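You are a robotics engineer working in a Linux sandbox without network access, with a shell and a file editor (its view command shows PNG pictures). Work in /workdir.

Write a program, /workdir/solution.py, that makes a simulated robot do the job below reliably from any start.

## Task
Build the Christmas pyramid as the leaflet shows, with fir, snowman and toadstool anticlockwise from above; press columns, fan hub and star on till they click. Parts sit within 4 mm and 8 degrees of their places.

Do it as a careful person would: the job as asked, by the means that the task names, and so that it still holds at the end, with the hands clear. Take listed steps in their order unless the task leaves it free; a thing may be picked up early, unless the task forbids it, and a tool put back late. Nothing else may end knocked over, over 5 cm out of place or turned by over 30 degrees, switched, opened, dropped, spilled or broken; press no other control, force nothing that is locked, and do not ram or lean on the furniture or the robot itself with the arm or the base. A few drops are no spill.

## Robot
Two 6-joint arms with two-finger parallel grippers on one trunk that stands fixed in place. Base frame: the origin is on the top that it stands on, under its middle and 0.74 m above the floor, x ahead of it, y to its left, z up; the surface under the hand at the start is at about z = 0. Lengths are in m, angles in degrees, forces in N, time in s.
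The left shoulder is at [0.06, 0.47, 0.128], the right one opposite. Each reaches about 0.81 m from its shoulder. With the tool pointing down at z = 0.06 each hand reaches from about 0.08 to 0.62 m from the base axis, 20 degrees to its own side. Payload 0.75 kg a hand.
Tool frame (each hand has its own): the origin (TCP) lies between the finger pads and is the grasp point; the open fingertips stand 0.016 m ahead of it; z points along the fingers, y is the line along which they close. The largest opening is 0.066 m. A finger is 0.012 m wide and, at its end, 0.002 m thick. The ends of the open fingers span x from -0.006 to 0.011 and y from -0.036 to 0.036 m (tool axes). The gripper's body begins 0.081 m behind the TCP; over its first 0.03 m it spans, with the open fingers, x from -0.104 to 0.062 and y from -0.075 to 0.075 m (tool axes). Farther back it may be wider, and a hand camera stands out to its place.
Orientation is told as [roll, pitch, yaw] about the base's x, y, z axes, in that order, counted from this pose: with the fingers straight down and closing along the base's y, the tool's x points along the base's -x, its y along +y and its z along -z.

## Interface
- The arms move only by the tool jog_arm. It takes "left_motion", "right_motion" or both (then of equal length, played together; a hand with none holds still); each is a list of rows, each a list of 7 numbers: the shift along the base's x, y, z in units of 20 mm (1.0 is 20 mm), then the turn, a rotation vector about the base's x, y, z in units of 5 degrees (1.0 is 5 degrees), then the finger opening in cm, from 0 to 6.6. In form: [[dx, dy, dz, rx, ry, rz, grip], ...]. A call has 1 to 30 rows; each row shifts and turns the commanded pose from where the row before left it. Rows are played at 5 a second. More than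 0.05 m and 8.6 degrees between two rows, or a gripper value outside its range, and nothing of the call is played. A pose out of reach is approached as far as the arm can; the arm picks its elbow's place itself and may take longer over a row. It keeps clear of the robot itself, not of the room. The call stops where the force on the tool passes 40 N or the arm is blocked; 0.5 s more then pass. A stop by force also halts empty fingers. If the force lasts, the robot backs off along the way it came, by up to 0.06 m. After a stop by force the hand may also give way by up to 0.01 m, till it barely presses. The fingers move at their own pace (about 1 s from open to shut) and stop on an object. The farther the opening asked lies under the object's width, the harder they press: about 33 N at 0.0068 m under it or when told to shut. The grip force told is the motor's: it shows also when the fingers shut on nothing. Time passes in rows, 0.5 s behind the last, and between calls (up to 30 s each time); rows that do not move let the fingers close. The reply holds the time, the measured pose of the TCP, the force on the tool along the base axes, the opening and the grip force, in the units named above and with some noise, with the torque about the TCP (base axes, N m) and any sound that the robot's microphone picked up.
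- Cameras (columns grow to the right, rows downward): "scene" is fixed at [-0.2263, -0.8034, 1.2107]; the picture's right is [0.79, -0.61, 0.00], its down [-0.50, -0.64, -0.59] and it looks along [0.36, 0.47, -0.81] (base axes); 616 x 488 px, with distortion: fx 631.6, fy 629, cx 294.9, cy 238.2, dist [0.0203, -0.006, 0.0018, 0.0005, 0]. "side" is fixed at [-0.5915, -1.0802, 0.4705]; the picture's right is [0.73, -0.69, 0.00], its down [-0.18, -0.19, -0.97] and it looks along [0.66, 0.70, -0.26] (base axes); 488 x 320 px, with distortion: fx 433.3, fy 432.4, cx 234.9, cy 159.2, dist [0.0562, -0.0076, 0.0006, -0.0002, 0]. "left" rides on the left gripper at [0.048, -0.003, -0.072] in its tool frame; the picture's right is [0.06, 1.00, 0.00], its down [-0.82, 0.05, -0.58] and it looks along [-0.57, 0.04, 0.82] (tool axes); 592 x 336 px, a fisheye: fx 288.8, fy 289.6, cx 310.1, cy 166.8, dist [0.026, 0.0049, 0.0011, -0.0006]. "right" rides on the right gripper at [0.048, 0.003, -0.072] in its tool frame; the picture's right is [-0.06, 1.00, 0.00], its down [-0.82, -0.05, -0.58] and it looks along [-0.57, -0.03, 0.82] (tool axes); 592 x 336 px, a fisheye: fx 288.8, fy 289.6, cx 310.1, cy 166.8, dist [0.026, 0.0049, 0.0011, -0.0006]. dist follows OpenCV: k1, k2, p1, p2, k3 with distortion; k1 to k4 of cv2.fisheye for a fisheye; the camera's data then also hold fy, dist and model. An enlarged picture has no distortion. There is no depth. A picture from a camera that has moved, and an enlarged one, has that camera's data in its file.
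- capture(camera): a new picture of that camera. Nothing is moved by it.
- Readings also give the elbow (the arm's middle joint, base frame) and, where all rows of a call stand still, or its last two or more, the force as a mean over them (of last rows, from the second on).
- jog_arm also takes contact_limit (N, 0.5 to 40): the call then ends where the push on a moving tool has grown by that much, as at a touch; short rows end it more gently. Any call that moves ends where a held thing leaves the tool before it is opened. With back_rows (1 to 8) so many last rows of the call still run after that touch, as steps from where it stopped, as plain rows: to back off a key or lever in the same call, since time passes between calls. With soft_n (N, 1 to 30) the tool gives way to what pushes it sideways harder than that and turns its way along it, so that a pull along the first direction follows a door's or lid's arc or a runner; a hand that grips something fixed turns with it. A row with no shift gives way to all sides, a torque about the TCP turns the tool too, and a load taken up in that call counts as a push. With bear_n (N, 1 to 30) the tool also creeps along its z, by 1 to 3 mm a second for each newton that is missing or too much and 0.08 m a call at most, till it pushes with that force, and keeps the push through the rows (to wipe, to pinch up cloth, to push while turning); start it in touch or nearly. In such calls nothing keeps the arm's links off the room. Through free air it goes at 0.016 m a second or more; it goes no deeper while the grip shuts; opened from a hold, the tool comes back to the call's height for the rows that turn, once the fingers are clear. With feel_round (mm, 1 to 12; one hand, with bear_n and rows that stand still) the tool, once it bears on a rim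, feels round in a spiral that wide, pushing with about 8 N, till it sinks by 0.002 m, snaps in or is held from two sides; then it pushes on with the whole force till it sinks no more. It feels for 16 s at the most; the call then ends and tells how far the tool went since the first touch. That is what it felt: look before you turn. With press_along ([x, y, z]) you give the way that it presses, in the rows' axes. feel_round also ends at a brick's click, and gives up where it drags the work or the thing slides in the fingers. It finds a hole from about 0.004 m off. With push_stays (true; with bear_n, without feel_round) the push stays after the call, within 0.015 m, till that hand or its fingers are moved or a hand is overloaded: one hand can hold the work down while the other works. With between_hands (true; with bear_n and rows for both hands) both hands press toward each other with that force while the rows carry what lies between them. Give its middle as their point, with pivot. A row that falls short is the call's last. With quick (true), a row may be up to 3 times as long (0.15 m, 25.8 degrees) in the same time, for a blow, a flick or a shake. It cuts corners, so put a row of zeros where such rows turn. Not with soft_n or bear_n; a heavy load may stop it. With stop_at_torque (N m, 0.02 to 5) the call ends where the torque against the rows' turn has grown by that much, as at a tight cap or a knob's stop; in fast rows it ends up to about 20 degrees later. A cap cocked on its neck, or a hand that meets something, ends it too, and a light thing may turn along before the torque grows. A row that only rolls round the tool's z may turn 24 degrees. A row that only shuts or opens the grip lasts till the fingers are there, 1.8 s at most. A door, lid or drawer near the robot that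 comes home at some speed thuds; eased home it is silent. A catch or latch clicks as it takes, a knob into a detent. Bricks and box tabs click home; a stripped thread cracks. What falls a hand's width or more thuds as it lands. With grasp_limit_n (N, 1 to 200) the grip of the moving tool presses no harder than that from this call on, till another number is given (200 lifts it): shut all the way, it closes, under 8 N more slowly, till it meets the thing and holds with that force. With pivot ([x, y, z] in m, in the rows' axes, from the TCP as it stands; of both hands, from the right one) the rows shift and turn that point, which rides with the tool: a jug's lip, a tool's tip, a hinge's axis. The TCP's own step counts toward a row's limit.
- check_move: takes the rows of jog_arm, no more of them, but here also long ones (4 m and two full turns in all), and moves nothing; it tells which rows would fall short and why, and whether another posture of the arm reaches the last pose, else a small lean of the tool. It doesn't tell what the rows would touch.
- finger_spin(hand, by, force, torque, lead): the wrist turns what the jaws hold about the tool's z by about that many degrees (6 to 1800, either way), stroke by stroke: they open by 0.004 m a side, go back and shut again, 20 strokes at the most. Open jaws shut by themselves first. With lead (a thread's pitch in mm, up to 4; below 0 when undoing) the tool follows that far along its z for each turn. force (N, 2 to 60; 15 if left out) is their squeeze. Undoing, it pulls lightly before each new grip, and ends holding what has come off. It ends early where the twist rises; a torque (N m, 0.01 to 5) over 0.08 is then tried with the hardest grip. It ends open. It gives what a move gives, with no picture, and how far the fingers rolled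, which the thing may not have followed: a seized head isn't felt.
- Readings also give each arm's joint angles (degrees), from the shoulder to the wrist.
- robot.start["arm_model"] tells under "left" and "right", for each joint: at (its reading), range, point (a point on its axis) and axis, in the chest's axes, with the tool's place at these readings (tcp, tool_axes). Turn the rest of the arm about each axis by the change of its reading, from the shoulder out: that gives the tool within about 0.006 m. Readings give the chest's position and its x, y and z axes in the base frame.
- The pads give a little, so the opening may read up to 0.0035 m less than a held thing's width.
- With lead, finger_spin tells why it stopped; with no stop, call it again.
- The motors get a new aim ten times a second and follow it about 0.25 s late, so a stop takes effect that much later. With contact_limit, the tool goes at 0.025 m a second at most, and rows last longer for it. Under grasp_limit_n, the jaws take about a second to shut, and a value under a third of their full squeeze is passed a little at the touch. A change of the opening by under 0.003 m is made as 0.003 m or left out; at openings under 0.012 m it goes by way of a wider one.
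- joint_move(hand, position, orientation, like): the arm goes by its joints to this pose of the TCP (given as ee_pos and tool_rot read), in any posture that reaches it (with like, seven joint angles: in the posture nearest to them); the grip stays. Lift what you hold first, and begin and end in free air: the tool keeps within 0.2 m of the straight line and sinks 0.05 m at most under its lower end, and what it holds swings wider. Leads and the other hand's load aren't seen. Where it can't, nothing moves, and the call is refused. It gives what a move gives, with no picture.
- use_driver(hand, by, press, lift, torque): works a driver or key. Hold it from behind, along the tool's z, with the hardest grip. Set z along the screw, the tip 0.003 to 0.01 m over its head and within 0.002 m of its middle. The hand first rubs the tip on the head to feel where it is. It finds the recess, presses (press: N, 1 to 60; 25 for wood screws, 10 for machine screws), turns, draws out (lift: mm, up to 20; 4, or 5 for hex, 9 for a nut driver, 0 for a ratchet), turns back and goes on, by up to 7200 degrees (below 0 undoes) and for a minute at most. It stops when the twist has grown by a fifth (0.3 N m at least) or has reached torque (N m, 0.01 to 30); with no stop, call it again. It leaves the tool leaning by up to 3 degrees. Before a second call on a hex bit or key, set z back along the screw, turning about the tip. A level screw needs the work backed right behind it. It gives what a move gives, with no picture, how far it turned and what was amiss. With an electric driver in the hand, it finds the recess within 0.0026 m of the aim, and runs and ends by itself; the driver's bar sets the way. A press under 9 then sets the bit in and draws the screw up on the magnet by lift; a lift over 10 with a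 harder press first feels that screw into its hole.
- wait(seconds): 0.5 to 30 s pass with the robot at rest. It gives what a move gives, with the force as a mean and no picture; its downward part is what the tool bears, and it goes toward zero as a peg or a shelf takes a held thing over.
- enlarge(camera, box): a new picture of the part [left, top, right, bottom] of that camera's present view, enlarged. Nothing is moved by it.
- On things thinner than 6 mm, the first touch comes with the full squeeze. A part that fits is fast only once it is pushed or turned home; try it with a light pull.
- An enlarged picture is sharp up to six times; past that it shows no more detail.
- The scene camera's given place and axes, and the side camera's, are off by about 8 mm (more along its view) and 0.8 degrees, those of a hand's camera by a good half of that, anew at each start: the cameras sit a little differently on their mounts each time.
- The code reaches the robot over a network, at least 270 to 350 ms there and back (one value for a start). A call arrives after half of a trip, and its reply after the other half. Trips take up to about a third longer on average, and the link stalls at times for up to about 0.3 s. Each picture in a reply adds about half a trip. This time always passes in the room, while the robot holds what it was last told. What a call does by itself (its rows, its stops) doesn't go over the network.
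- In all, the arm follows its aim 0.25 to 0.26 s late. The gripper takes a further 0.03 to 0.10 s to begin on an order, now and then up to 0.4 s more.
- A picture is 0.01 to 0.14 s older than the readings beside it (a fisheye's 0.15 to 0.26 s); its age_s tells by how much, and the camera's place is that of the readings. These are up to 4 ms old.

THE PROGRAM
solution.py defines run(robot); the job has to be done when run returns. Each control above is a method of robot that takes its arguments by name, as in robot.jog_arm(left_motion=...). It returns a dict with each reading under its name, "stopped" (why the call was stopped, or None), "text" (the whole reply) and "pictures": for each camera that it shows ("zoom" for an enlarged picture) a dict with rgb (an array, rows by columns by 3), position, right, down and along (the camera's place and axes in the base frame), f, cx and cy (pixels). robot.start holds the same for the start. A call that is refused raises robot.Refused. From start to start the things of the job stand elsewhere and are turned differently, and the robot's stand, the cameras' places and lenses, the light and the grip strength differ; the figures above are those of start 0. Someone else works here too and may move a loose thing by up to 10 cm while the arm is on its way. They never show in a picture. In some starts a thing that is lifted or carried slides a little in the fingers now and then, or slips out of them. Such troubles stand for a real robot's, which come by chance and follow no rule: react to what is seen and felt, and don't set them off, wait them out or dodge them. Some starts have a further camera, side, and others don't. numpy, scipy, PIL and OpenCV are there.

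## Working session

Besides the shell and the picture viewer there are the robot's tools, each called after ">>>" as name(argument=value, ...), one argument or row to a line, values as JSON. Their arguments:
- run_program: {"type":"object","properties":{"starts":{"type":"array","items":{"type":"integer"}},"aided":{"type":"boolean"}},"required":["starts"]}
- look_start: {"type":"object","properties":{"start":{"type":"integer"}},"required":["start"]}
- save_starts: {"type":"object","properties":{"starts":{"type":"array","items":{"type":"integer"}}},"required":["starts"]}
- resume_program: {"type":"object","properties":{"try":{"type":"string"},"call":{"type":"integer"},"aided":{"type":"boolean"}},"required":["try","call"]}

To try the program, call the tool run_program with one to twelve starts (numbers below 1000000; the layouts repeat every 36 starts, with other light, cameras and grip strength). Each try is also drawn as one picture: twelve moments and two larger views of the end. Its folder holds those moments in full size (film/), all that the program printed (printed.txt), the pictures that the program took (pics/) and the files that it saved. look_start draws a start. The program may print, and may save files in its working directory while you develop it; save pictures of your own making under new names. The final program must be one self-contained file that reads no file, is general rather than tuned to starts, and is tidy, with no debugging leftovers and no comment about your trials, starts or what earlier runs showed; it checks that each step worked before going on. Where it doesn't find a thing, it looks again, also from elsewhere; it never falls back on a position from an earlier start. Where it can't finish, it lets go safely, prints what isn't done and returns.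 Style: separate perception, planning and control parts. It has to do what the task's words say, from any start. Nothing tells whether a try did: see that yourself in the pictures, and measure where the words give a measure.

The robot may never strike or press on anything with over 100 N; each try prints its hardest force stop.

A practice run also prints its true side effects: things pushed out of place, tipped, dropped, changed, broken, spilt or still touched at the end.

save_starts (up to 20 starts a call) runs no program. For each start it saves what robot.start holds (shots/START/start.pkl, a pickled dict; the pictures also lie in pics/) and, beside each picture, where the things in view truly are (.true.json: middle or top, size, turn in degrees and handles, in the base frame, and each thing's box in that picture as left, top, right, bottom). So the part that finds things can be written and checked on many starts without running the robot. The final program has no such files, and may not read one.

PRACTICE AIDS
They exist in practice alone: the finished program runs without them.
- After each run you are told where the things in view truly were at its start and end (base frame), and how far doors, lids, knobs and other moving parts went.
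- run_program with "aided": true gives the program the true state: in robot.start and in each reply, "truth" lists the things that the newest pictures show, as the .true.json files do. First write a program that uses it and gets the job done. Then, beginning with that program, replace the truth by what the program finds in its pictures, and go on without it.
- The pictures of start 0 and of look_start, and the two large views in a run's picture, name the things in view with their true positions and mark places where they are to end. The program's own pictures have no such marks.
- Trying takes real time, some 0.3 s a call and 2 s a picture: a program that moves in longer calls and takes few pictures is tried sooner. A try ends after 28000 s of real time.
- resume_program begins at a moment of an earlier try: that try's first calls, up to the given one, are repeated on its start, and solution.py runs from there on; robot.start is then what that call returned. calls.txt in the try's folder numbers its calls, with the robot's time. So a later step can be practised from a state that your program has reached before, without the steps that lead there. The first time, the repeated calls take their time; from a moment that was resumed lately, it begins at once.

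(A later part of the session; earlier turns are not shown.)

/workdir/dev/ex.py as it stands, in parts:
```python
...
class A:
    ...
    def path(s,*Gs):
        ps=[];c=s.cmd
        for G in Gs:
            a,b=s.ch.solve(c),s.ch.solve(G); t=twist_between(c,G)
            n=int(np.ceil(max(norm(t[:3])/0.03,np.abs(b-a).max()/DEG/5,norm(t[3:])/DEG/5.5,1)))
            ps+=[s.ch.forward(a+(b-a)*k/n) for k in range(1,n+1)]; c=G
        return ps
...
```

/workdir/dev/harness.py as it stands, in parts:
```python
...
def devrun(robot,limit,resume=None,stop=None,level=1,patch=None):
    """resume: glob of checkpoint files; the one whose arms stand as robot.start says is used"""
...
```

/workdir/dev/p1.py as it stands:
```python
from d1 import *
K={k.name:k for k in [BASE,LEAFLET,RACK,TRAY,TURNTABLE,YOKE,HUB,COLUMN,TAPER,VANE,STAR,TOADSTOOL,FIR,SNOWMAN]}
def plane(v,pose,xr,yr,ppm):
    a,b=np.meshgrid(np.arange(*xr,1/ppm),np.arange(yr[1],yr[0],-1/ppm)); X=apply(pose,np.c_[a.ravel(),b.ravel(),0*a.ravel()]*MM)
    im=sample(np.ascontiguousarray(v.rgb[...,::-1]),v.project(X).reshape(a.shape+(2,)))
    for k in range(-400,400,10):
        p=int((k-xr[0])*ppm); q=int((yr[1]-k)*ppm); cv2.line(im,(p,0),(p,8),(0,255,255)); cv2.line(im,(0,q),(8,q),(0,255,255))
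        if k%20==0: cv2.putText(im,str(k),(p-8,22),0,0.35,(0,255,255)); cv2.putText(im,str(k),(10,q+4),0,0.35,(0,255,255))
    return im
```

```bash
cd /workdir; cat src/75_bench.py src/80_handling.py
```

```text
# ----------------------------------------------------------------------------
# Control: both arms at the table, and looking with them
# ----------------------------------------------------------------------------

UNSURVEYED_FLOOR = 0.28


class Bench:
    """The two arms, of which one works at a time, and what is known to stand on the table."""

    def __init__(self, robot):
        self.arms = [Arm(robot, side) for side in ("left", "right")]
        self.stand = stand_balls([arm.chain for arm in self.arms])
        self.things, self.floor, self.working = [], UNSURVEYED_FLOOR, None

    def other(self, arm):
        return self.arms[arm is self.arms[0]]

    def parked(self, arm):
        return arm.chain.solve(frame(rot(EY * -10 * DEG) @ TOOL_DOWN, arm.chain.shoulder + [0.25, 0, 0.18]))

    def space(self, arm, without=(), focus=()):
        other = self.other(arm)
        fixed = np.vstack([self.stand, arm_balls(other.chain, other.joints if arm is self.working or not self.working
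                                                 else self.parked(other))])
        return Space(arm.chain, [thing for thing in self.things if thing not in without], fixed, self.floor, focus)

    def park(self, arm):
        if not arm.move(self.space(arm), self.parked(arm)):
            raise Setback(f"the {arm.side} arm finds no way back")

    def take_turn(self, arm):
        """Get the other arm out of this one's way."""
        if self.working not in (arm, None):
            self.park(self.working)
        self.working = arm

    def view(self, arm, target, size, distances, dislike, raised=12 * DEG, subject=None):
        """Take a picture of the target from the least disliked place that is free and shows it."""
        self.take_turn(arm)
        space, hand, mount = self.space(arm), arm.hand if arm.load else Hand(WIDEST), arm.calibration.mount
        postures, sights = viewpoints(arm.chain, mount, target, distances, raised)
        points = apply(subject.pose, subject.kind.coarse[::5]) if subject else target[None]
        costs = travel(arm.joints, postures) + dislike(postures, sights)
        choices = []
        for index in np.argsort(costs):
            if len(choices) >= 12 and costs[index] > min(choices)[0] or len(choices) >= 60:
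                break
            if space.clearance(hand, postures[index]) > 0.022:
                eye = (arm.chain.forward(postures[index]) @ mount)[:3, 3]
                choices.append((costs[index] + 60 * (1 - share_in_sight(space, eye, points, [subject])), index))
        for _, index in sorted(choices)[:6]:
            if arm.move(space, postures[index]):
                if not arm.load and arm.opening < WIDEST:
                    arm.set_fingers(WIDEST)
                return arm.shoot(target, size)
        return None

    def look_at(self, arm, thing, earlier=()):
        """A slanting picture of a thing, from another side than the earlier ones."""
        def dislike(_, sights):
            cost = 50 * np.abs(np.arccos(-unit(sights)[:, 2]) - 48 * DEG)
            for view in earlier:
                cost += 80 * np.maximum(unit(sights) @ unit(thing.middle - view.eye) - 0.6, 0)
            return cost

        view = self.view(arm, thing.middle, 0.26, (0.2, 0.24, 0.29), dislike, subject=thing)
        if view is None:
            raise Setback(f"the {arm.side} arm finds no view of the {thing.kind.name}")
        return view

    def confirm(self, thing, view, *bodies):
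        """Correct the pose of a part of the pyramid by a picture; False if it does not show there."""
        if thing.kind is not BASE:
            apart = [other for other in self.things if other not in thing.family]
            thing.move_to(spin_to_match(view, thing, bodies_near(apart, thing.kind, thing.pose) + list(bodies)))
        scenery = bodies_near([other for other in self.things if other is not thing], thing.kind, thing.pose)
        prior = spread(1.5 * MM, 0.3, 1 if thing.kind is BASE else 4, 0.7 * MM)
        fit = fit_body([view], thing.kind.meshes, thing.pose, prior, scenery + list(bodies), 4 * MM)
        trace(f"confirm {thing.kind.name} q{fit.quality:.2f} n{fit.count} {fit.count and twist_between(thing.pose, fit.pose) / TW}", 1, view, thing.kind, fit.pose if fit.count else thing.pose, scenery + list(bodies))  # dev
        if fit.quality > 0.45 and fit.count > 40:
            thing.move_to(fit.pose)
            return True
        return False

    def survey(self, arm, slant=27 * DEG):
        """Wide pictures from above of this arm's half of the table."""
        def dislike(_, sights):
            return 60 * np.abs(np.arccos(-unit(sights)[:, 2]) - slant) + 80 * np.linalg.norm(sights, axis=1)

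        side = np.sign(arm.chain.shoulder[1])
        spots = [(0.2, 0.5), (0.5, 0.48), (0.5, 0.26), (0.42, 0.05), (0.14, 0.08), (0.14, 0.3), (0.32, 0.3)]
        views = [self.view(arm, np.array([x, side * y, 0]), 1.0, (0.39, 0.43, 0.48), dislike, 10 * DEG) for x, y in spots]
        return [view for view in views if view]

    def take_stock(self, slant):
        """Survey the table anew, and find the base and all that is not yet fitted."""
        base, leaflet = self.things[:2]
        self.floor = 0.1
        try:
            views = [view for arm in self.arms for view in self.survey(arm, slant)]
        finally:
            self.floor = 0.0
        fit = settle(views, BASE, base.pose, base.family[1:])
        if fit.quality > GOOD_FIT:
            base.move_to(fit.pose)
        else:
            for found in find(views, BASE, [leaflet], within=on_bench):
                turn = wrap(heading(found.pose) - heading(base.pose), 120 * DEG)
                base.move_to(upright(found.pose[:3, 3], heading(base.pose) + turn))
        standing = [base, leaflet] + base.family[1:]
        wanted = {kind: count - sum(thing.kind is kind for thing in standing) for kind, count in KIT.items()}
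        self.things = standing + find_loose(views, wanted, standing)
        trace(f"stock {[(t.kind.name, round(t.quality, 2)) for t in self.things[len(standing):]]}", 0)  # dev
        keepviews(views)  # dev
        return views

    def calibrate(self, arm, count, distances):
        """Look at the base from telling postures, and correct the arm by what they show."""
        calibration = arm.calibration

        def dullness(postures, sights):
            gains = np.array([calibration.gain(joints - calibration.offsets) for joints in postures])
            return 14 * (gains.max() - gains) + 200 * np.maximum(0.62 + unit(sights)[:, 2], 0)

        misses = np.full(1, np.inf)
        for _ in range(count + 4):
            if len(calibration.sightings) >= count and misses.max() < 4:
                return
            guess = calibration.target
            view = self.view(arm, guess[:3, 3] + EZ * 0.02, 0.25 + 0.1 / (1 + len(calibration.sightings)), distances,
                             dullness, 10 * DEG)
            if view is None:
                break
            doubt = np.sqrt(np.trace(calibration.doubt(view.read_joints)[:3, :3]))
            start, _ = slide_to_match(view, BASE.meshes, guess, min(0.06, 4 * MM + 3 * doubt))
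            fit = fit_body([view], BASE.meshes, start, spread(0.03, 8), reach=min(12 * MM, 3 * MM + doubt))
            fit = fit_body([view], BASE.meshes, fit.pose, spread(0.03, 8)) if fit.count else fit
            if fit.quality > 0.5:
                misses = calibration.add(view.read_joints, view.pose, fit)
        if len(calibration.sightings) < count or misses.max() > 8:
            raise Setback(f"the {arm.side} arm could not be calibrated")

    def get_ready(self):
        """Survey the table, calibrate both arms on the base, and return the survey's views."""
        for arm in self.arms:
            arm.take_over()
            self.park(arm)
        views = []
        for arm in self.arms:
            own = self.survey(arm)
            arm.tint = table_tint([view.rgb for view in own])
            for view in own:
                view.set_tint(arm.tint)
            views += own
        bases = [base for view in views for base in find([view], BASE, [], within=on_bench, prior=spread(0.03, 5, 20))]
        if not bases:
            raise Setback("the base was not found")
        base = max(bases, key=lambda base: base.quality + sum(
            other.quality for other in bases if abs(wrap(heading(other.pose) - heading(base.pose), 120 * DEG)) < 12 * DEG))
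        for arm in self.arms[::-1]:
            arm.calibration.restart(base.pose)
            self.calibrate(arm, 3, (0.36, 0.42))
        self.align(views)
        self.things, self.floor = [find_leaflet(views)], 0.15
        for arm in self.arms:
            self.calibrate(arm, 8, (0.24, 0.28, 0.32))
        self.align(views)
        self.things, self.floor = [Thing(BASE, self.arms[1].calibration.target), find_leaflet(views)], 0.0
        return views

    def align(self, views):
        reconcile(*(arm.calibration for arm in self.arms))
        for view in views:
            self.arms[view.side == "right"].locate(view)


# ----------------------------------------------------------------------------
# Control: taking a part up, and fitting it
# ----------------------------------------------------------------------------

LIFT = 0.03
HOVER = 2 * MM


def lift_of(kind):
    return LIFT + 0.012 * (kind is YOKE)


class Lost(Setback):
    """A thing is not where it was thought to be."""


def keep_sliding(space, hand, way):
    """The way with its start set aside a little, so that no joint stands still and sticks on it."""
    moves = way[0] - way[-1]
    lacking = np.maximum(0.55 * DEG - np.abs(moves), 0) * np.where(moves < 0, -1, 1)
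    choices = [lacking, lacking * [-1, 1, 1, 1, 1, 1]]
    aside = max(choices, key=lambda aside: space.clearance(hand, way[0] + aside))
    return way + np.linspace(1, 0, len(way))[:, None] * aside


def spun_to_suit(goal, kind, held, tool):
    """The goal pose of a held part, turned as its symmetry allows to keep the tool near this pose."""
    turn = heading(inverse(goal) @ tool @ held)
    step = 2 * np.pi / kind.folds if kind is YOKE or kind is VANE or goal[2, 2] < 0.9 else 1e-6
    return goal @ upright((0, 0, 0), np.round(turn / step) * step)


class Handling:
    """One arm bringing one part along a planned leg."""

    def __init__(self, bench, part, leg):
        self.bench, self.part, self.leg, self.arm, self.kind = bench, part, leg, leg.arm, part.kind
        self.in_part = inverse(part.pose) @ leg.pick

    def others(self):
        return [thing for thing in self.bench.things if thing is not self.part]

    def see_part(self, views, guess, prior, reach):
        """Fit the part near a guess; where that fails, slide the guess over the last picture first."""
        scenery = bodies_near(self.others(), self.kind, guess)
        fit = fit_body(views, self.kind.meshes, guess, prior, scenery, reach)
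        if fit.quality < 0.65:
            start, _ = slide_to_match(views[-1], self.kind.meshes, guess, 4 * reach, scenery)
            other = fit_body(views, self.kind.meshes, start, prior / 4, scenery, reach)
            fit = other if other.quality > fit.quality + 0.05 else fit
        trace(f"see {self.kind.name} q{fit.quality:.2f} n{fit.count} {fit.count and twist_between(guess, fit.pose) / TW}", 1, views[-1], self.kind, fit.pose if fit.count else guess, scenery)  # dev
        if fit.quality < 0.42:
            raise Lost(f"the {self.kind.name} is not where it was")
        return fit.pose

    def go_to(self, tool):
        joints = self.arm.chain.solve(tool)
        if self.arm.chain.leeway(joints) < 0 or not self.arm.move(self.bench.space(self.arm), joints):
            raise Setback(f"the {self.arm.side} arm finds no way with the {self.kind.name}")

    def straddle(self):
        """Look at the part from close by and put the open fingers round it."""
        arm, part, grip = self.arm, self.part, self.leg.grip
        self.bench.take_turn(arm)
        arm.opening = grip.wide
        self.go_to(backed(self.leg.pick))
        spot = apply(self.leg.pick, grip.pad)
        views = [arm.shoot(spot)]
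        tilt = 0.3 if part.pose[2, 2] > 0.999 else 3
        part.move_to(self.see_part(views, part.pose, spread(4 * MM, tilt, 6, 1.2 * MM), 5 * MM))
        space = self.bench.space(arm, [part], [spot])
        for _ in range(2):
            tool = part.pose @ self.in_part
            way = arm.chain.line(backed(tool), tool)
            if norm(tool[:3, 3] - self.leg.pick[:3, 3]) > 0.015 or arm.chain.leeway(way).min() < 0:
                raise Setback(f"the {self.kind.name} has been moved")
            arm.land(keep_sliding(space, grip.hand, way), grip.pad, np.array([2.2, 2.2, 1.6]) * MM, 3, 0.009)
            views = views[:1] + [arm.shoot(spot)]
            part.move_to(self.see_part(views, part.pose, spread(3 * MM, tilt, 4), 3 * MM))
            miss = apply(inverse(arm.tool) @ part.pose @ self.in_part, grip.pad) - grip.pad
            trace(f"pad miss {miss * 1e3}", 1)  # dev
            if norm(miss) < 3.5 * MM:
                return miss
        raise Setback(f"the fingers do not get round the {self.kind.name}")

    def take(self):
        arm, part = self.arm, self.part
        miss = self.straddle()
        held = shifted(inverse(arm.tool) @ part.pose, -EY * miss[1])
        arm.set_fingers(0.0)
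        self.check_hold()
        self.bench.things.remove(part)
        arm.load = Thing(self.kind, held)
        arm.glide(raised(arm.tool, lift_of(self.kind)), 0.008)
        self.check_hold()

    def check_hold(self):
        trace(f"gap {self.arm.gap * 1e3:.1f} of {self.leg.grip.width * 1e3:.1f} force {self.arm.reading('finger_force')}", 2)  # dev
        if not -5 * MM < self.arm.gap - self.leg.grip.width < 3 * MM:
            raise Lost(f"the {self.kind.name} is not between the fingers")

    def see_in_hand(self, point):
        """Take a picture, and from it learn how the part sits between the fingers."""
        view = self.arm.shoot(point)
        guess = view.tool @ self.arm.load.pose
        prior = spread_about(guess, backed(view.tool, -0.009), np.array([1.2, 0.6, 1.2]) * MM, (2, 4, 3))
        self.arm.load.pose = inverse(view.tool) @ self.see_part([view], guess, prior, 4 * MM)
        return view

    def tool_for(self, goal):
        held = self.arm.load.pose
        return spun_to_suit(goal, self.kind, held, self.leg.place) @ inverse(held)

    def let_go(self):
        arm = self.arm
        arm.ease()
        self.part.pose = arm.tool @ arm.load.pose
        self.bench.things.append(self.part)
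        arm.load = None
        arm.set_fingers(self.leg.grip.wide)
        arm.glide(backed(arm.tool), 0.012)

    def put_down(self, goal):
        """Stand or lay the part on the table."""
        self.go_to(raised(self.leg.place, LIFT))
        self.see_in_hand(goal[:3, 3])
        self.arm.glide(raised(self.tool_for(goal), -2 * MM), 0.005)
        self.let_go()
        self.part.pose = shifted(spun_to_suit(goal, self.kind, np.eye(4), self.part.pose),
                                 (self.part.pose - goal)[:3, 3] * [1, 1, 0])

    def swing(self, rotor, angle):
        """Turn the fan by one of its vanes, held loosely between the fingers."""
        arm, grip = self.arm, self.leg.grip
        self.straddle()
        arm.set_fingers(grip.width + 4 * MM)
        turns = turns_about_z(np.linspace(0, angle + np.sign(angle) * 3 * DEG, 10))
        way = arm.chain.solve(rotor.pose @ turns @ inverse(rotor.pose) @ arm.tool)
        arm.follow(way[np.logical_and.accumulate(arm.chain.leeway(way) > 0)], 0.014)
        turn = heading(inverse(self.part.pose) @ arm.tool @ inverse(self.in_part)) - np.sign(angle) * 3 * DEG
        rotor.move_to(rotor.pose @ upright((0, 0, 0), turn))
        arm.set_fingers(grip.wide)
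        arm.glide(backed(arm.tool), 0.012)

    def height_over(self, goal):
        return (self.arm.tool @ self.arm.load.pose)[2, 3] - goal[2, 3]

    def fit(self, seat):
        """Set the part on or into its seat, and press it home if it clicks."""
        arm, grip = self.arm, self.leg.grip
        self.go_to(raised(self.leg.place, seat.rise))
        arm.clicked = False
        for attempt in range(5):
            self.check_hold()
            view = self.see_in_hand(seat.pose[:3, 3])
            self.bench.confirm(seat.holder.part, view, (self.kind.meshes, view.tool @ arm.load.pose))
            aside = polar(1.3 * MM, attempt * 120 * DEG) if attempt > 1 else np.zeros(3)
            tool = shifted(self.tool_for(seat.pose), aside)
            hover = raised(tool, seat.depth + HOVER)
            way = arm.chain.line(raised(hover, 0.013), hover)
            if arm.chain.leeway(way).min() < 0:
                raise Setback(f"the {self.kind.name} sits badly in the fingers")
            space = self.bench.space(arm, focus=[tool[:3, 3]])
            tip = apply(arm.load.pose, EZ * self.kind.verts[:, 2].min())
            arm.land(keep_sliding(space, Hand(grip.width), way), tip, np.array([0.7, 0.7, 1.8]) * MM, 5, 0.004)
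            if self.sink(seat, tool):
                break
            arm.glide(raised(tool, seat.rise), 0.008)
        else:
            raise Setback(f"the {self.kind.name} does not go into its place")
        if seat.clicks:
            self.press(seat)
        self.let_go()

    def sink(self, seat, tool):
        """Lower the part in short steps for as long as it follows; True if it got well in."""
        for left in np.r_[np.arange(seat.depth - 4.5 * MM, 2 * MM, -6 * MM), -1 * MM]:
            self.arm.glide(raised(tool, left), 0.003)
            height = self.height_over(seat.pose)
            trace(f"sink to {left * 1e3:.1f}: at {height * 1e3:.1f} off {((self.arm.tool @ self.arm.load.pose) - seat.pose)[:2, 3] * 1e3} F{self.arm.reading('ft_force')} {sounds(self.arm)}", 1)  # dev
            if height > left + 3 * MM:
                self.arm.bear(5)
                height = self.height_over(seat.pose)
                trace(f" bear: at {height * 1e3:.1f} F{self.arm.reading('ft_force')} {sounds(self.arm)}", 1)  # dev
                if height > left + 3 * MM:
                    return height < seat.snug
        return True

    def press(self, seat):
        for push in (10, 16, 22, 28):
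            if self.arm.clicked:
                break
            self.arm.bear(push)
            trace(f" press {push}: at {self.height_over(seat.pose) * 1e3:.1f} off {((self.arm.tool @ self.arm.load.pose) - seat.pose)[:2, 3] * 1e3} F{self.arm.reading('ft_force')} {sounds(self.arm)}", 1)  # dev
```

```bash
cd /workdir; cat src/90_job.py dev/harness.py dev/ed.py dev/v.py dev/eng.py
```

```text
# ----------------------------------------------------------------------------
# The job
# ----------------------------------------------------------------------------

class Seat:
    """A place for a part on a holder: how deep the two engage, and how deep a part goes unpressed."""

    def __init__(self, kind, holder, place, depth, clicks=False, yaw=0.0):
        self.kind, self.holder, self.offset = kind, holder, upright(np.array(place) * MM, yaw)
        self.depth, self.clicks, self.part = depth * MM, clicks, None
        self.snug = self.depth - 4 * MM if clicks else 3 * MM
        self.rise = self.depth + 0.022

    @property
    def pose(self):
        return self.holder.part.pose @ self.offset


def leaflet_steps(base):
    """The seats of each step of the leaflet, from the turntable to the star."""
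    ground = Seat(BASE, None, (0, 0, 0), 0)
    ground.part = base
    turntable = Seat(TURNTABLE, ground, (0, 0, 28.1), 17)
    hub = Seat(HUB, turntable, (0, 0, 121), 14, clicks=True)
    return [[turntable],
            [Seat(kind, turntable, at, 10) for kind, at in zip((FIR, SNOWMAN, TOADSTOOL), thirds(34, 7.2))],
            [Seat(COLUMN, ground, at, 12.5, clicks=True) for at in thirds(68.5, 24.3)],
            [Seat(TAPER, ground, at, 15.7) for at in thirds(83.41, 24.3, 60 * DEG)],
            [Seat(YOKE, ground, (0, 0, 129.1), 34)],
            [hub],
            [Seat(VANE, hub, polar(19.3, k * 60 * DEG, 21), 16, yaw=k * 60 * DEG) for k in range(6)],
            [Seat(STAR, hub, (0, 0, 21), 9.8, clicks=True)]]


Goal = namedtuple("Goal", "seat pose turn")


class Job:
    """Works through the leaflet, and takes stock after every setback."""

    def __init__(self, robot):
        self.bench = Bench(robot)
        self.steps, self.handling = None, None

    @property
    def base(self):
        return self.bench.things[0]

    def loose(self, kind):
        return [thing for thing in self.bench.things if thing.kind is kind and thing not in self.base.family]

    def prepare(self):
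        views = self.bench.get_ready()
        self.bench.things += find_loose(views, KIT, self.bench.things)
        self.steps = leaflet_steps(self.base)

    def goals(self, seat):
        """The poses in which a part may be set on a seat."""
        pose = seat.pose
        if seat.kind in (TURNTABLE, HUB):
            towards = self.bench.arms[seat.kind is TURNTABLE].chain.shoulder - pose[:3, 3]
            return [upright(pose[:3, 3], np.arctan2(towards[1], towards[0]))]
        return list(pose @ turns_about_z(np.arange(12) * 15 * DEG if seat.kind is STAR else [0]))

    def holds(self, kind, poses, rise, without=(), close=True):
        """For each arm, the ways to hold a part at these poses."""
        focus = [apply(pose, GRIPS[kind][0].point) for pose in poses] if close else ()
        return [Holds(arm, kind, poses, [self.bench.space(arm, without, focus)] * len(poses), rise)
                for arm in self.bench.arms]

    def endings(self, seats):
        """The goals on these seats, also with the fan turned first, and each arm's ways to reach them."""
        kind, rotor = seats[0].kind, self.steps[0][0].part
        can_turn = kind is VANE and seats[0].holder.part.fitted
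        goals, spaces = [], []
        for turn in np.array([0, 20, -20, 40, -40, 60, -60]) * DEG if can_turn else [0]:
            if turn:
                rotor.move_to(rotor.pose @ upright((0, 0, 0), turn))
            more = [Goal(seat, pose, turn) for seat in seats for pose in self.goals(seat)]
            focus = [apply(goal.pose, GRIPS[kind][0].point) for goal in more]
            goals += more
            spaces += [[self.bench.space(arm, focus=focus) for arm in self.bench.arms]] * len(more)
            if turn:
                rotor.move_to(rotor.pose @ upright((0, 0, 0), -turn))
        ends = [Holds(arm, kind, [goal.pose for goal in goals], own, seats[0].rise)
                for arm, own in zip(self.bench.arms, zip(*spaces))]
        for end in ends:
            end.costs += np.array([2.5 + abs(goal.turn) if goal.turn else 0 for goal in goals])[:, None, None]
        return goals, ends

    def plan(self, seats):
        """The best next leg, with its part and its goal: a seat, or a stop on the table."""
        kind = seats[0].kind
        goals, ends = self.endings(seats)
        starts = {part: self.holds(kind, [part.pose], lift_of(kind), [part]) for part in self.loose(kind)}
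        plans = []
        for part, start in starts.items():
            leg = direct_leg(start, ends)
            plans += [(leg.cost, part, leg, goals[leg.goal])] if leg else []
        for part, start in starts.items():
            if min([plan[0] for plan in plans], default=np.inf) > 10:
                poses = stopping_poses(part, self.bench.things, self.bench.stand)
                leg = leg_to_stop(start, self.holds(kind, poses, LIFT, [part], close=False), ends)
                plans += [(leg.cost + 5, part, leg, Goal(None, poses[leg.goal], 0))] if leg else []
        if not plans:
            raise Lost(f"no {kind.name} can be brought to its place")
        return min(plans, key=lambda plan: plan[0])[1:]

    def turn_fan(self, angle):
        rotor, hub = self.steps[0][0].part, self.steps[-1][0].holder.part
        angles, plans = angle * np.array([1, 0.75, 0.5, 0.3]), []
        for vane in hub.fitted:
            poses = rotor.pose @ turns_about_z(angles) @ inverse(rotor.pose) @ vane.pose
            ends = self.holds(VANE, poses, 0.0, rotor.family)
            for end in ends:
                end.costs += np.array([0, 4, 8, 12])[:, None, None]
            leg = direct_leg(self.holds(VANE, [vane.pose], 0.0, [vane]), ends)
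            plans += [(leg, vane)] if leg else []
        if not plans:
            raise Setback("the fan cannot be turned")
        leg, vane = min(plans, key=lambda plan: plan[0].cost)
        trace(f"== turn fan {angle / DEG:.0f} by {angles[leg.goal] / DEG:.0f} {desc(leg)}", 0)  # dev
        self.handling = Handling(self.bench, vane, leg)
        self.handling.swing(rotor, angles[leg.goal])
        self.bench.confirm(hub, self.bench.look_at(leg.arm, hub))

    def advance(self, seats):
        """Bring one part to one of these seats, or nearer to it."""
        if seats[0].kind is not VANE:
            seats = [max(seats, key=lambda seat: norm(seat.pose[:3, 3] - self.bench.arms[1].chain.shoulder))]
        part, leg, goal = self.plan(seats)
        if goal.turn:
            self.turn_fan(goal.turn)
            return
        trace(f"== {part.kind.name} {desc(leg)} {'' if goal.seat else 'stop'} at {part.pose[:3, 3] * 1e3}", 0)  # dev
        self.handling = Handling(self.bench, part, leg)
        self.handling.take()
        if goal.seat is None:
            self.handling.put_down(goal.pose)
        else:
            self.handling.fit(goal.seat)
            self.inspect(leg.arm, part, goal.seat)

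    def inspect(self, arm, part, seat):
        """Look whether a part sits in its seat, and where its holder now stands."""
        bench, holder = self.bench, seat.holder.part
        goal = spun_to_suit(seat.pose, part.kind, np.eye(4), part.pose)
        part.pose = goal
        views = []
        for _ in range(2):
            views.append(bench.look_at(arm, part, views))
            bench.confirm(holder, views[-1])
            goal = spun_to_suit(seat.pose, part.kind, np.eye(4), part.pose)
            prior = spread(0.5 * MM, 4, 6, 5 * MM)
            fit = settle(views, part.kind, goal, [thing for thing in bench.things if thing is not part], prior, 5 * MM)
            off = twist_between(goal, fit.pose) if fit.count else np.ones(6)
            trace(f"inspect q{fit.quality:.2f} n{fit.count} {off / TW}", 0, views[-1], part.kind, fit.pose if fit.count else goal, [])  # dev
            if fit.quality > 0.45 and norm(off[:3]) < 2.5 * MM and norm(off[3:5]) < 5 * DEG:
                break
        part.pose, seat.part = fit.pose, part
        holder.fitted.append(part)

    def run(self):
        if self.steps is None:
            self.prepare()
        for step in self.steps:
            for _ in range(4 * len(step) + 3):
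                seats = [seat for seat in step if seat.part is None]
                if seats:
                    checkpoint(self)  # dev
                    self.advance(seats)
        for arm in self.bench.arms:
            self.bench.park(arm)
"""dev harness: records calls, guards wall clock"""
from eng import *
import eng
T0=time.time()
import signal,threading
def guard(limit):
    def boom(*a): raise KeyboardInterrupt('wall clock')
    signal.signal(signal.SIGALRM,boom); signal.alarm(int(limit))
    t=threading.Timer(limit+45,lambda: os._exit(3)); t.daemon=True; t.start()
class Rec:
    def __init__(s,robot,limit=3000):
        s.rb=robot; s.start=robot.start; s.Refused=robot.Refused; s.log=[]; s.limit=limit; s.n=0; guard(limit)
    def __getattr__(s,name):
        f=getattr(s.rb,name)
        def call(**k):
            if time.time()-T0>s.limit: raise KeyboardInterrupt('wall clock')
            r=f(**k); s.n+=1
            s.log.append((name,k,{a:b for a,b in r.items() if a not in('pictures','truth')})); s.last=r
            return r
        return call
def packview(v,**k):
    return dict(png=cv2.imencode('.png',v.rgb)[1],f=float(v.lens.focal[0]),fy=float(v.lens.focal[1]),cx=float(v.lens.centre[0]),cy=float(v.lens.centre[1]),pose=v.pose,side=v.side,gap=v.gap,read_joints=v.read_joints,tool=v.tool,**k)
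def unpackview(d,tint=(0,0,0)):
    v=View(dict(d,rgb=cv2.imdecode(d['png'],1)),d['pose'],tint); v.side=d['side']; v.gap=d['gap']; v.read_joints=d['read_joints']; v.tool=d['tool']; v.riders=finger_bodies(v.tool,v.gap); v.name=d.get('name'); return v
class Fake:
    """kinematic stand-in for offline planning"""
    class Refused(Exception): pass
    def __init__(s,start):
        s.start=start; s.r={k:v for k,v in start.items() if k!='pictures'}; s.rows=0; s.calls=0
    def put(s,h,G):
        s.r=dict(s.r); s.r[h+'_ee_pos'],s.r[h+'_tool_rot']=tool_values(G)
    def joint_move(s,hand,position,orientation,like=None): s.put(hand,tool_pose(position,orientation)); return s.r
    def jog_arm(s,**k):
        s.calls+=1
        for h in('left','right'):
            if h+'_motion' in k:
                G=tool_pose(s.r[h+'_ee_pos'],s.r[h+'_tool_rot'])
                for r in k[h+'_motion']: G=tool_pose(*tool_values(nudged(G,np.r_[np.array(r[:3])*.02,np.array(r[3:6])*5*DEG]))); s.rows+=1
                s.put(h,G); s.r[h+'_finger_gap']=r[6]/100
        return s.r
def startof(n): return pickle.load(open(f'/workdir/shots/{n}/start.pkl','rb'))
def truthof(n):
    t={}
    for f in glob.glob(f'/workdir/shots/{n}/pics/*.true.json'):
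        for x in json.load(open(f))['things']: t[(x['name'],tuple(x['centre']))]=x
    return list(t.values())
import io,traceback
class DEV: level=1; job=None; n=0; rb=None; base_calls=0; pics=True; stop=None; cps=0
def _trace(text,level=0,view=None,kind=None,pose=None,scenery=()):
    t=max(a.reply.get('time_s',0) for a in DEV.job.bench.arms) if DEV.job else 0
    tag=''
    if view is not None and DEV.pics:
        DEV.n+=1; tag=f' [{DEV.n}]'; pickle.dump((packview(view),kind.name,pose,text),open(f'v{DEV.n:03d}.pkl','wb'))
    line=f"{t:5.0f} {text}{tag}"; open('trace.txt','a').write(line+'\n')
    if level<=DEV.level: print(line,flush=True)
def _desc(l):
    q=l.arm.chain.solve(l.place); t=np.arccos(-l.grip.pose[2,2])/DEG
    return f"{l.arm.side[0]} tilt{t:.0f}{'^' if l.place[2,0]>0 else 'v'} pt{(l.grip.point*1e3).round().tolist()} c{l.cost:.1f} e{q[2]/DEG:.0f}"
def _sounds(arm): return [l for l in arm.reply['text'].split('\n') if 'ound' in l or 'click' in l or 'hear' in l] or ''
def _objs():
    o={('k',v.name):v for v in vars(eng).values() if isinstance(v,Kind)}
    for k,gs in GRIPS.items(): o.update({('g',k.name,i):g for i,g in enumerate(gs)})
    return o
def dumpjob(job,f):
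    ids={id(v):k for k,v in _objs().items()}; ids[id(job.bench.arms[0].robot)]=('robot',)
    class P(pickle.Pickler):
        def persistent_id(s,o): return ids.get(id(o))
    for a in job.bench.arms: a.reply={k:v for k,v in a.reply.items() if k not in('pictures','truth')}
    job.handling=None; P(open(f,'wb')).dump(job)
def loadjob(f,robot):
    o=_objs(); o[('robot',)]=robot
    class U(pickle.Unpickler):
        def persistent_load(s,p): return o[tuple(p)]
    return U(open(f,'rb')).load()
def _checkpoint(job):
    n=DEV.base_calls+DEV.rb.n; dumpjob(job,f'cp{n}.pkl'); _trace(f'checkpoint {n}',0)
    DEV.cps+=1
    if DEV.stop and DEV.cps>DEV.stop: raise KeyboardInterrupt('enough')
eng.trace=_trace; eng.desc=_desc; eng.sounds=_sounds; eng.checkpoint=_checkpoint; eng.TW=TW=np.r_[[MM]*3,[DEG]*3]
def devrun(robot,limit,resume=None,stop=None,level=1,patch=None):
    """resume: glob of checkpoint files; the one whose arms stand as robot.start says is used"""
    np.set_printoptions(precision=1,suppress=True,linewidth=170)
    rb=Rec(robot,limit); DEV.rb=rb; DEV.stop=stop; DEV.level=level
    try:
        if resume:
            best=None
            for f in glob.glob('/workdir/runs/'+resume):
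                j=loadjob(f,rb); d=sum(norm(np.subtract(a.reading('ee_pos'),robot.start[a.side+'_ee_pos'])) for a in j.bench.arms) if 'left_ee_pos' in robot.start else 0
                if best is None or d<best[0]: best=(d,f,j)
            job=best[2]; DEV.base_calls=int(best[1].split('/cp')[1][:-4]); print('resumed',best[:2])
        else: job=Job(rb)
        DEV.job=job
        if patch: patch(job)
        job.run()
    except KeyboardInterrupt as e: print('stopped:',e)
    except Exception: print(traceback.format_exc(limit=-4)); print(rb.log[-1][2]['text'][:900] if rb.log else '')
    finally: pickle.dump(rb.log,open('log.pkl','wb')); print('calls',rb.n,'real',round(time.time()-T0))
def _keep(views):
    DEV.stock=getattr(DEV,'stock',0)+1; pickle.dump([packview(v) for v in views],open(f'stock{DEV.stock}.pkl','wb'))
eng.keepviews=_keep
def sub(f,a,b):
    f='/workdir/src/'+f; s=open(f).read(); assert s.count(a)==1,(f,a,s.count(a)); open(f,'w').write(s.replace(a,b))
def between(f,a,b,new):
    f='/workdir/src/'+f; s=open(f).read(); i=s.index(a); j=s.index(b,i) if b else len(s); open(f,'w').write(s[:i]+new+s[j:])
from p1 import *
# python v.py run_folder n n n ... : overlays of traced views
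d=glob.glob(f'/workdir/runs/{sys.argv[1]}*')[0]; ims=[];lab=[]
for n in sys.argv[2:]:
    p,k,pose,text=pickle.load(open(f'{d}/v{int(n):03d}.pkl','rb')); v=unpackview(p); ims.append(overlay(v,[(K[k].meshes,pose)])); lab.append(n+' '+text[:34])
sheet(ims,cols=min(len(ims),3 if len(ims)!=4 else 2),size=592 if len(ims)<3 else 440,labels=lab)
import glob,os,pickle,time,sys,json
for _f in sorted(glob.glob('/workdir/src/*.py')):
    exec(compile(open(_f).read(),_f,'exec'),globals())
np.set_printoptions(precision=3,suppress=True,linewidth=170)
def overlay(view,bodies,scenery=(),up=1,crop=False):
    im=np.ascontiguousarray(view.rgb[...,::-1]); im=cv2.resize(im,None,fx=up,fy=up,interpolation=cv2.INTER_CUBIC)
    allp=[]
    for i,(m,p) in enumerate(bodies):
        if p is None: continue
        o=Outline(view,m,p,list(scenery)+[b for j,b in enumerate(bodies) if j!=i and b[1] is not None],most=700)
        for u,pl in zip(o.pixels,o.plain):
            cv2.circle(im,tuple(np.rint(((u+.5)*up-.5)*8).astype(int)),6,(0,255,0) if pl else (255,0,255),-1,cv2.LINE_AA,3)
        allp.append(o.pixels)
    if crop and allp and len(np.vstack(allp)):
        a=np.vstack(allp)*up; c=(a.min(0)+a.max(0))/2; w=max(np.ptp(a,axis=0).max()*0.62,40)
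        M=np.array([[crop/2/w,0,-(c[0]-w)*crop/2/w],[0,crop/2/w,-(c[1]-w)*crop/2/w]]); im=cv2.warpAffine(im,M,(crop,crop),flags=cv2.INTER_LINEAR)
    return im
def sheet(ims,out='/tmp/a.png',cols=3,size=None,labels=None):
    if size: ims=[cv2.resize(m,None,fx=size/max(m.shape[:2]),fy=size/max(m.shape[:2]),interpolation=cv2.INTER_AREA) for m in ims]
    h=max(m.shape[0] for m in ims); w=max(m.shape[1] for m in ims)
    W=np.zeros((h*((len(ims)+cols-1)//cols),w*cols,3),np.uint8)
    for i,m in enumerate(ims):
        y,x=i//cols*h,i%cols*w; W[y:y+m.shape[0],x:x+m.shape[1]]=m
        cv2.putText(W,str(labels[i] if labels else i),(x+3,y+13),0,0.45,(0,255,255),1,cv2.LINE_AA)
    cv2.imwrite(out,W)
def loadpic(path):
    p=json.load(open(path[:-4]+'.json')); p['rgb']=cv2.imread(path)[...,::-1].copy(); return p
def scatter(x,y,c=None,xr=None,yr=None,size=(440,330),cr=None):
    x,y=np.array(x),np.array(y); xr=xr or (x.min(),x.max()); yr=yr or (y.min(),y.max()); im=np.full((size[1],size[0],3),255,np.uint8)
    c=np.zeros(len(x)) if c is None else np.array(c,float); cr=cr or (c.min(),c.max()+1e-9)
    cols=cv2.applyColorMap((np.clip((c-cr[0])/(cr[1]-cr[0]),0,1)*255).astype(np.uint8)[:,None],cv2.COLORMAP_JET)[:,0]
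    X=lambda v:int(35+(v-xr[0])/(xr[1]-xr[0])*(size[0]-45)); Y=lambda v:int(size[1]-18-(v-yr[0])/(yr[1]-yr[0])*(size[1]-28))
    for v in np.linspace(*xr,6): cv2.line(im,(X(v),0),(X(v),size[1]),(220,)*3); cv2.putText(im,f'{v:.3g}',(X(v)-14,size[1]-3),0,.35,(0,0,0))
    for v in np.linspace(*yr,6): cv2.line(im,(0,Y(v)),(size[0],Y(v)),(220,)*3); cv2.putText(im,f'{v:.3g}',(0,Y(v)+3),0,.35,(0,0,0))
    for a,b,k in zip(x,y,cols): cv2.circle(im,(X(a),Y(b)),2,tuple(map(int,k)),-1)
    return im
```

```bash
cd /workdir; cat runs/024_start0/trace.txt | cut -c1-200; ls runs/024_start0 | head -80 | tr '\n' ' '; nproc
```

```text
  796 checkpoint 312
  796 == yoke r tilt0^ pt[26.0, 0.0, 8.0] c1.0 e70  at [ 357.4 -259.1   -0.2]
  806 see yoke q0.87 n232 [ 0.7  2.3 -1.3 -0.3  0.2 -0.2] [1]
  810 land [-0.3  1.2  1.1] j[ 0.2 -0.2 -0.  -0.1 -0.   0.3]
  810 see yoke q0.77 n460 [-0.   0.3 -0.4 -0.3  0.2 -0.2] [2]
  810 pad miss [ 0.5 -0.6  1.4]
  812 gap 12.8 of 13.2 force 33.3
  815 gap 12.8 of 13.2 force 32.9
  820 gap 12.8 of 13.2 force 33.5
  820 see yoke q0.83 n170 [ 0.3  0.1 -0.1 -0.1  0.9  0. ] [3]
  820 confirm base q0.79 n276 [ 1.5 -0.1  0.2  0.1  0.1  0. ] [4]
  824 land [ 1.2  0.7 -1.6] j[-0.1  0.2  0.  -0.  -0.3 -0.1]
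  827 land [-0.9 -1.5  0.8] j[ 0.1 -0.  -0.2 -0.1  0.6  0.3]
  831 land [ 0.2  1.4 -0.3] j[ 0.   0.3 -0.4  0.1  0.1  0.2]
  834 land [ 0.4 -0.8  0.8] j[-0.1 -0.1  0.  -0.   0.1 -0. ]
  836 sink to 29.5: at 29.2 off [ 0.3 -1.5] F[-3.0, -5.2, -3.6] 
  839 sink to 23.5: at 23.9 off [ 0.3 -0. ] F[-0.3, -1.0, -1.5] 
  841 sink to 17.5: at 19.0 off [1.5 0.6] F[2.1, 5.3, 0.4] 
  844 sink to 11.5: at 12.8 off [0.7 0.9] F[1.3, 2.4, 0.2] 
  846 sink to 5.5: at 5.8 off [0.2 0.3] F[-1.1, -1.1, -1.3] 
  848 sink to -1.0: at 0.5 off [ 0.1 -0.4] F[-0.7, -1.5, -2.0] 
  858 confirm base q0.75 n197 [-0.6  0.6  0.4 -0.1 -0.1  0. ] [5]
  858 inspect q0.90 n247 [-0.8 -0.1 -1.  -0.2 -0.4 -0.2] [6]
  858 checkpoint 337
  858 == hub l tilt30v pt[0.0, 0.0, 12.0] c1.2 e72  at [193.2 148.3  -0. ]
  872 see hub q0.70 n555 [-0.3  1.8  0.8  0.3 -0.2  0.5] [7]
  876 land [ 1.4 -0.7  0.2] j[ 0.1  0.1 -0.2  0.1 -0.  -0. ]
  876 see hub q0.62 n1093 [-0.5  0.2 -0.9  0.2  0.1 -0.1] [8]
  876 pad miss [-1.2 -0.3  1.9]
  879 gap 56.6 of 57.3 force 32.5
  881 gap 56.6 of 57.3 force 32.4
  889 gap 56.5 of 57.3 force 32.6
  889 see hub q0.69 n540 [-0.3  1.8 -0.2  0.4 -0.   0.1] [9]
  889 spin turntable 0.14 -> 0.30 at -12
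  889 confirm turntable q0.40 n69 [ 0.  -2.4  0.3 -0.1 -0.  -0.1] [10]
  894 land [-1.3  0.6 -1. ] j[-0.2 -0.1  0.2  0.2  0.1 -0.2]
  898 land [0.9 0.3 0.9] j[ 0.1 -0.1 -0.   0.  -0.   0.1]
  902 land [-0.4  0.2  1.1] j[ 0.1  0.  -0.3 -0.2  0.4  0. ]
  905 sink to 9.5: at 15.1 off [ 1.1 -1.9] F[3.7, -4.8, 5.6] 
  907  bear: at 15.1 F[-0.7, 3.5, 3.0] 
  909 gap 56.5 of 57.3 force 32.5
  909 see hub q0.70 n542 [-0.   0.2  0.   0.1 -0.  -0. ] [11]
  909 spin turntable 0.40 -> 0.40 at 0
  909 confirm turntable q0.43 n62 [ 1.5 -1.9  0.3 -0.1  0.2  0.3] [12]
  914 land [-0.9 -0.9  0.5] j[-0.2 -0.  -0.1  0.2 -0.1 -0.2]
  918 land [ 1.   0.2 -0.3] j[ 0.1  0.  -0.   0.1 -0.  -0.1]
  922 land [-2.1  0.3 -0.8] j[-0.2 -0.   0.1  0.1  0.2 -0.2]
  926 land [0.4 0.9 0.3] j[ 0.  -0.1  0.   0.1  0.1  0.2]
  928 sink to 9.5: at 15.2 off [ 0.7 -1.9] F[3.3, -5.6, 4.1] 
  930  bear: at 15.2 F[-1.8, 2.6, 3.0] 
  933 gap 56.5 of 57.3 force 32.1
  933 see hub q0.72 n543 [-0. -0. -0. -0. -0. -0.] [13]
  933 spin turntable 0.36 -> 0.36 at 0
  933 confirm turntable q0.41 n64 [ 0.8 -2.1  0.3 -0.1  0.1 -0.3] [14]
  937 land [-0.7 -1.4  0.8] j[-0.2  0.1 -0.3  0.3  0.1 -0.4]
  941 land [-0.2  0.6 -0.6] j[ 0.   0.   0.  -0.1  0.1  0.1]
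  944 sink to 9.5: at 9.4 off [-1.7 -1.2] F[-3.5, 3.0, -3.8] 
  946 sink to 3.5: at 4.3 off [-0.7 -1.7] F[0.2, -0.9, -0.3] 
  948 sink to -1.0: at 0.5 off [-0.9 -2.9] F[4.3, -8.5, 2.6] 
  950  press 10: at 0.4 off [-1.9 -3.4] F[2.1, -3.0, 7.4] 
  952  press 16: at 0.2 off [-1.9 -3.6] F[-1.2, 2.0, 11.2] 
  954  press 22: at 0.1 off [-1.8 -3.4] F[-0.1, 1.1, 15.5] 
  955  press 28: at -1.0 off [-1.6 -4.2] F[1.8, -4.8, 24.5] ['heard: snap']
  964 spin turntable 0.39 -> 0.39 at 0
  964 confirm turntable q0.89 n222 [-2.3 -5.2  0.4  0.   0.   2.1] [15]
  964 inspect q0.66 n318 [-0.   1.  -1.  -0.3 -0.1  0. ] [16]
  964 checkpoint 377
  964 == vane l tilt20v pt[10.0, 0.0, 8.0] c0.5 e66  at [225.7 425.5  15.8]
  972 see vane q0.76 n274 [-1.1  2.5  0.5  0.6  0.4  0.1] [17]
  976 land [ 1.4  0.1 -0.1] j[ 0.  -0.1 -0.1  0.1 -0.2  0.1]
  976 see vane q0.71 n734 [-0.9  0.7 -0.1  0.5  1.9 -0.2] [18]
  976 pad miss [-0.5  1.1  2. ]
  978 gap 8.8 of 9.8 force 32.7
  981 gap 8.8 of 9.8 force 33.0
  991 gap 8.8 of 9.8 force 33.1
  991 see vane q0.75 n417 [-1.2  0.9 -0.1  0.8  3.4 -1.3] [19]
  991 spin hub 0.37 -> 0.37 at 0
  991 confirm hub q0.71 n247 [-0.2  0.7  0.2  0.   0.1 -0.1] [20]
  995 land [-0.8 -1.1 -0.1] j[-0.2  0.2 -0.3  0.1  0.2 -0.2]
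  999 land [1.4 0.4 1.3] j[ 0.2 -0.2  0.1 -0.1 -0.1  0.3]
 1003 land [ 0.8  2.3 -1.4] j[ 0.1 -0.1  0.4  0.1 -0.   0.1]
 1006 land [0.7 0.1 0.2] j[ 0.  -0.1  0.1  0.1 -0.2  0. ]
 1009 sink to 11.5: at 14.0 off [ 1.  -0.7] F[3.7, -5.7, 2.6] 
 1011 sink to 5.5: at 6.4 off [0.2 0.5] F[-0.7, 2.2, -1.6] 
 1014 sink to -1.0: at -1.1 off [0.2 1.1] F[-3.9, 6.1, -2.9] 
 1024 spin hub 0.36 -> 0.36 at 0
 1024 confirm hub q0.66 n310 [0.  0.7 0.5 0.1 0.  0.1] [21]
 1024 inspect q0.92 n251 [ 0.1  0.2  0.9 -1.4 -1.2  0.1] [22]
 1024 checkpoint 399
 1024 == vane l tilt40v pt[15.0, 0.0, 7.0] c1.4 e72  at [168.1 238.1  15.9]
 1031 see vane q0.74 n250 [-2.4  0.8  0.2  0.7 -0.2 -0.1] [23]
 1035 land [-0.2 -1.2 -0.1] j[-0.2 -0.  -0.1 -0.  -0.2  0.1]
 1035 see vane q0.71 n558 [-0.1  0.  -0.2  0.1 -0.1 -0.1] [24]
 1035 pad miss [ 0.6 -0.9  0.6]
 1037 gap 8.8 of 9.8 force 33.0
 1040 gap 8.8 of 9.8 force 33.4
 1048 gap 8.8 of 9.8 force 33.4
 1048 see vane q0.66 n212 [-0.4  1.1 -0.7 -0.2 -0.4  0.1] [25]
 1048 spin hub 0.32 -> 0.32 at 0
 1048 confirm hub q0.76 n342 [-0.1 -2.1  0.   0.2  0.2 -0.1] [26]
 1053 land [-1.3  0.7 -0.1] j[-0.1 -0.1  0.   0.2  0.3 -0.1]
 1057 land [ 0.8  1.  -0.3] j[ 0.1 -0.1  0.1  0.2 -0.  -0.1]
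 1062 land [-0.7 -0.3 -0.2] j[-0.1  0.  -0.  -0.1  0.1  0.3]
 1064 sink to 11.5: at 15.0 off [ 0.9 -0.5] F[0.8, -0.2, 0.7] 
 1066  bear: at 12.3 F[-2.5, 4.0, -0.1] 
 1068 sink to 5.5: at 5.6 off [0.6 0.3] F[-0.7, 1.9, 0.0] 
 1071 sink to -1.0: at 0.0 off [ 0.6 -0.1] F[0.7, -1.7, -0.3] 
 1081 confirm hub q0.72 n481 [-0.5  1.1  0.4  0.1 -0.1 -0.1] [27]
 1081 inspect q0.74 n229 [-0.2 -0.2  0.8  1.2  1.  -0.3] [28]
 1081 checkpoint 421
 1081 == vane l tilt40v pt[10.0, 0.0, 8.0] c3.5 e57  at [388.3 339.   29.9]
 1088 see vane q0.92 n273 [-3.3  1.5  0.9  0.2  0.6 -0.4] [29]
 1093 land [ 1.7 -0.5  0.3] j[-0.   0.1 -0.4  0.   0.  -0.1]
 1093 see vane q0.93 n638 [-0.1 -0.2  0.5  0.1  0.8  0.2] [30]
 1093 pad miss [-1.4 -0.3  1.1]
 1094 gap 8.8 of 9.8 force 33.0
 1097 gap 8.8 of 9.8 force 32.6
 1103 gap 8.8 of 9.8 force 33.1
 1103 see vane q0.62 n356 [ 0.3  0.1 -1.3  0.3 -1.2 -0.1] [31]
 1103 confirm hub q0.87 n47 [-1.1  1.1 -0.2 -0.   0.  -1.8] [32]
 1108 land [ 1.  -0.6  0.1] j[-0.  -0.1  0.1  0.2 -0.3  0. ]
 1111 land [-2.2 -1.   0.4] j[-0.2  0.  -0.1 -0.   0.1 -0.2]
 1115 land [ 1.   1.1 -0.2] j[ 0.2 -0.2  0.4 -0.1 -0.2  0.2]
 1118 land [-0.8  0.9  1.1] j[-0.  -0.2  0.   0.1  0.3  0.2]
 1122 land [-0.8 -0.   0.6] j[-0.1 -0.  -0.  -0.   0.1 -0.1]
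 1125 sink to 11.5: at 14.0 off [-0.   0.9] F[-5.8, 6.9, -4.0] 
 1127 sink to 5.5: at 6.8 off [-0.7 -1.1] F[5.3, -5.8, 3.6] 
 1130 sink to -1.0: at -1.5 off [ 0.7 -0.1] F[0.9, -1.3, -0.7] 
 1140 confirm hub q0.71 n209 [ 1.2 -0.4 -0.5  0.   0.   0.4] [33]
 1140 inspect q0.91 n254 [ 0.2  0.5  1.3 -1.8  0.6  0.5] [34]
 1140 checkpoint 443
calls.txt cp312.pkl cp337.pkl cp377.pkl cp399.pkl cp421.pkl cp443.pkl film film.png log.pkl pics printed.txt solution.py trace.txt v001.pkl v002.pkl v003.pkl v004.pkl v005.pkl v006.pkl v007.pkl v008.pkl v009.pkl v010.pkl v011.pkl v012.pkl v013.pkl v014.pkl v015.pkl v016.pkl v017.pkl v018.pkl v019.pkl v020.pkl v021.pkl v022.pkl v023.pkl v024.pkl v025.pkl v026.pkl v027.pkl v028.pkl v029.pkl v030.pkl v031.pkl v032.pkl v033.pkl v034.pkl 2
```

```bash
cd /workdir; cat > solution.py <<'E'
import sys; sys.path.insert(0,'/workdir/dev')
from harness import *
def run(robot): devrun(robot,1200,'024_start0/cp443.pkl',stop=7,level=0)
E
```

```text
(no output)
```

>>> resume_program(
  try="024_start0",
  call=443,
)

```text
start 0: the program ran to its end; ended at 1368 s after 84 calls; force stops 0; side effects: none; picture: runs/025_start0/film.png
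truly, at the start (base frame, m): round pyramid base middle [0.318, -0.042, 0.023], turned -90.0 degrees; spindle turntable middle [0.136, -0.144, 0.068], turned -100.0 degrees; little fir middle [0.082, -0.054, 0.028], turned 179.0 degrees; little snowman middle [0.164, -0.294, 0.026], turned -10.0 degrees; little toadstool middle [0.2, -0.526, 0.021], turned 90.0 degrees; thin taper middle [0.377, -0.455, 0.04], turned -94.0 degrees; thin taper middle [0.432, -0.459, 0.04], turned -94.0 degrees; thin taper middle [0.487, -0.462, 0.04], turned -94.0 degrees; three-armed yoke middle [0.374, -0.258, 0.006], turned -94.0 degrees; fan vane middle [0.237, 0.387, 0.008], turned -71.0 degrees; fan vane middle [0.427, 0.34, 0.03], turned 0.0 degrees; fan vane middle [0.123, 0.239, 0.008], turned 178.0 degrees; fan vane middle [0.429, 0.236, 0.008], turned 69.0 degrees; fan vane middle [0.267, 0.268, 0.008], turned 153.0 degrees; fan vane middle [0.464, 0.425, 0.008], turned 10.0 degrees; turned column middle [0.38, -0.399, 0.078], turned -94.0 degrees
truly, at the end (base frame, m): round pyramid base middle [0.317, -0.042, 0.023], turned -90.0 degrees; spindle turntable middle [0.317, -0.043, 0.096], turned 60.0 degrees; little fir middle [0.287, -0.06, 0.064], turned 31.0 degrees; little snowman middle [0.347, -0.06, 0.062], turned -152.0 degrees; little toadstool middle [0.317, -0.009, 0.057], turned -140.0 degrees; thin taper middle [0.233, -0.042, 0.058], turned -72.0 degrees; thin taper middle [0.359, -0.115, 0.058], turned 2.0 degrees; thin taper middle [0.359, 0.03, 0.058], turned 119.0 degrees; three-armed yoke middle [0.335, -0.043, 0.135], turned -90.0 degrees; fan vane middle [0.322, 0.019, 0.169], turned 86.0 degrees; fan vane middle [0.373, -0.016, 0.169], turned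 26.0 degrees; fan vane middle [0.313, -0.105, 0.169], turned -94.0 degrees; fan vane middle [0.429, 0.236, 0.008], turned 69.0 degrees; fan vane middle [0.369, -0.078, 0.169], turned -34.0 degrees; fan vane middle [0.266, -0.008, 0.169], turned 146.0 degrees; turned column middle [0.386, -0.043, 0.083], turned -44.0 degrees
resumed (0.0016369316876852806, '/workdir/runs/024_start0/cp443.pkl')
 1140 checkpoint 443
 1140 == turn fan -40 by -40 r tilt10v pt[10.0, 0.0, 8.0] c0.4 e78
 1178 checkpoint 456
 1178 == vane l tilt20v pt[10.0, 0.0, 8.0] c1.0 e61  at [425.3 416.5  15.8]
 1240 inspect q0.92 n246 [ 0.1  0.7  1.  -0.7 -2.  -0.8] [9]
 1240 checkpoint 478
 1240 == vane l tilt20v pt[10.0, 0.0, 8.0] c3.8 e102 stop at [305.5 250.1  15.7]
 1278 checkpoint 492
 1278 == vane l tilt30v pt[15.0, 0.0, 7.0] c3.5 e52  at [261.  251.   15.8]
 1362 inspect q0.17 n144 [-0.1 -0.1 -0.8  4.9  1.5  0.2] [20]
 1368 inspect q0.18 n142 [-0.2 -0.  -1.2  6.1  0.9  1.3] [22]
 1368 checkpoint 527
Traceback (most recent call last):
  File "/workdir/dev/harness.py", line 94, in devrun
    job.run()
    ~~~~~~~^^
  File "/workdir/src/90_job.py", line 171, in run
    self.advance(seats)
    ~~~~~~~~~~~~^^^^^^^
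  File "/workdir/src/90_job.py", line 131, in advance
    part, leg, goal = self.plan(seats)
                      ~~~~~~~~~^^^^^^^
  File "/workdir/src/90_job.py", line 106, in plan
    raise Lost(f"no {kind.name} can be brought to its place")
eng.Lost: no vane can be brought to its place

1.40 times; it has an f, cx and cy of its own
calls 84 real 539
```

```bash
cd /workdir/dev; timeout 100 python3 v.py 024 9 10 14 15 16 20
```

```text
(no output)
```

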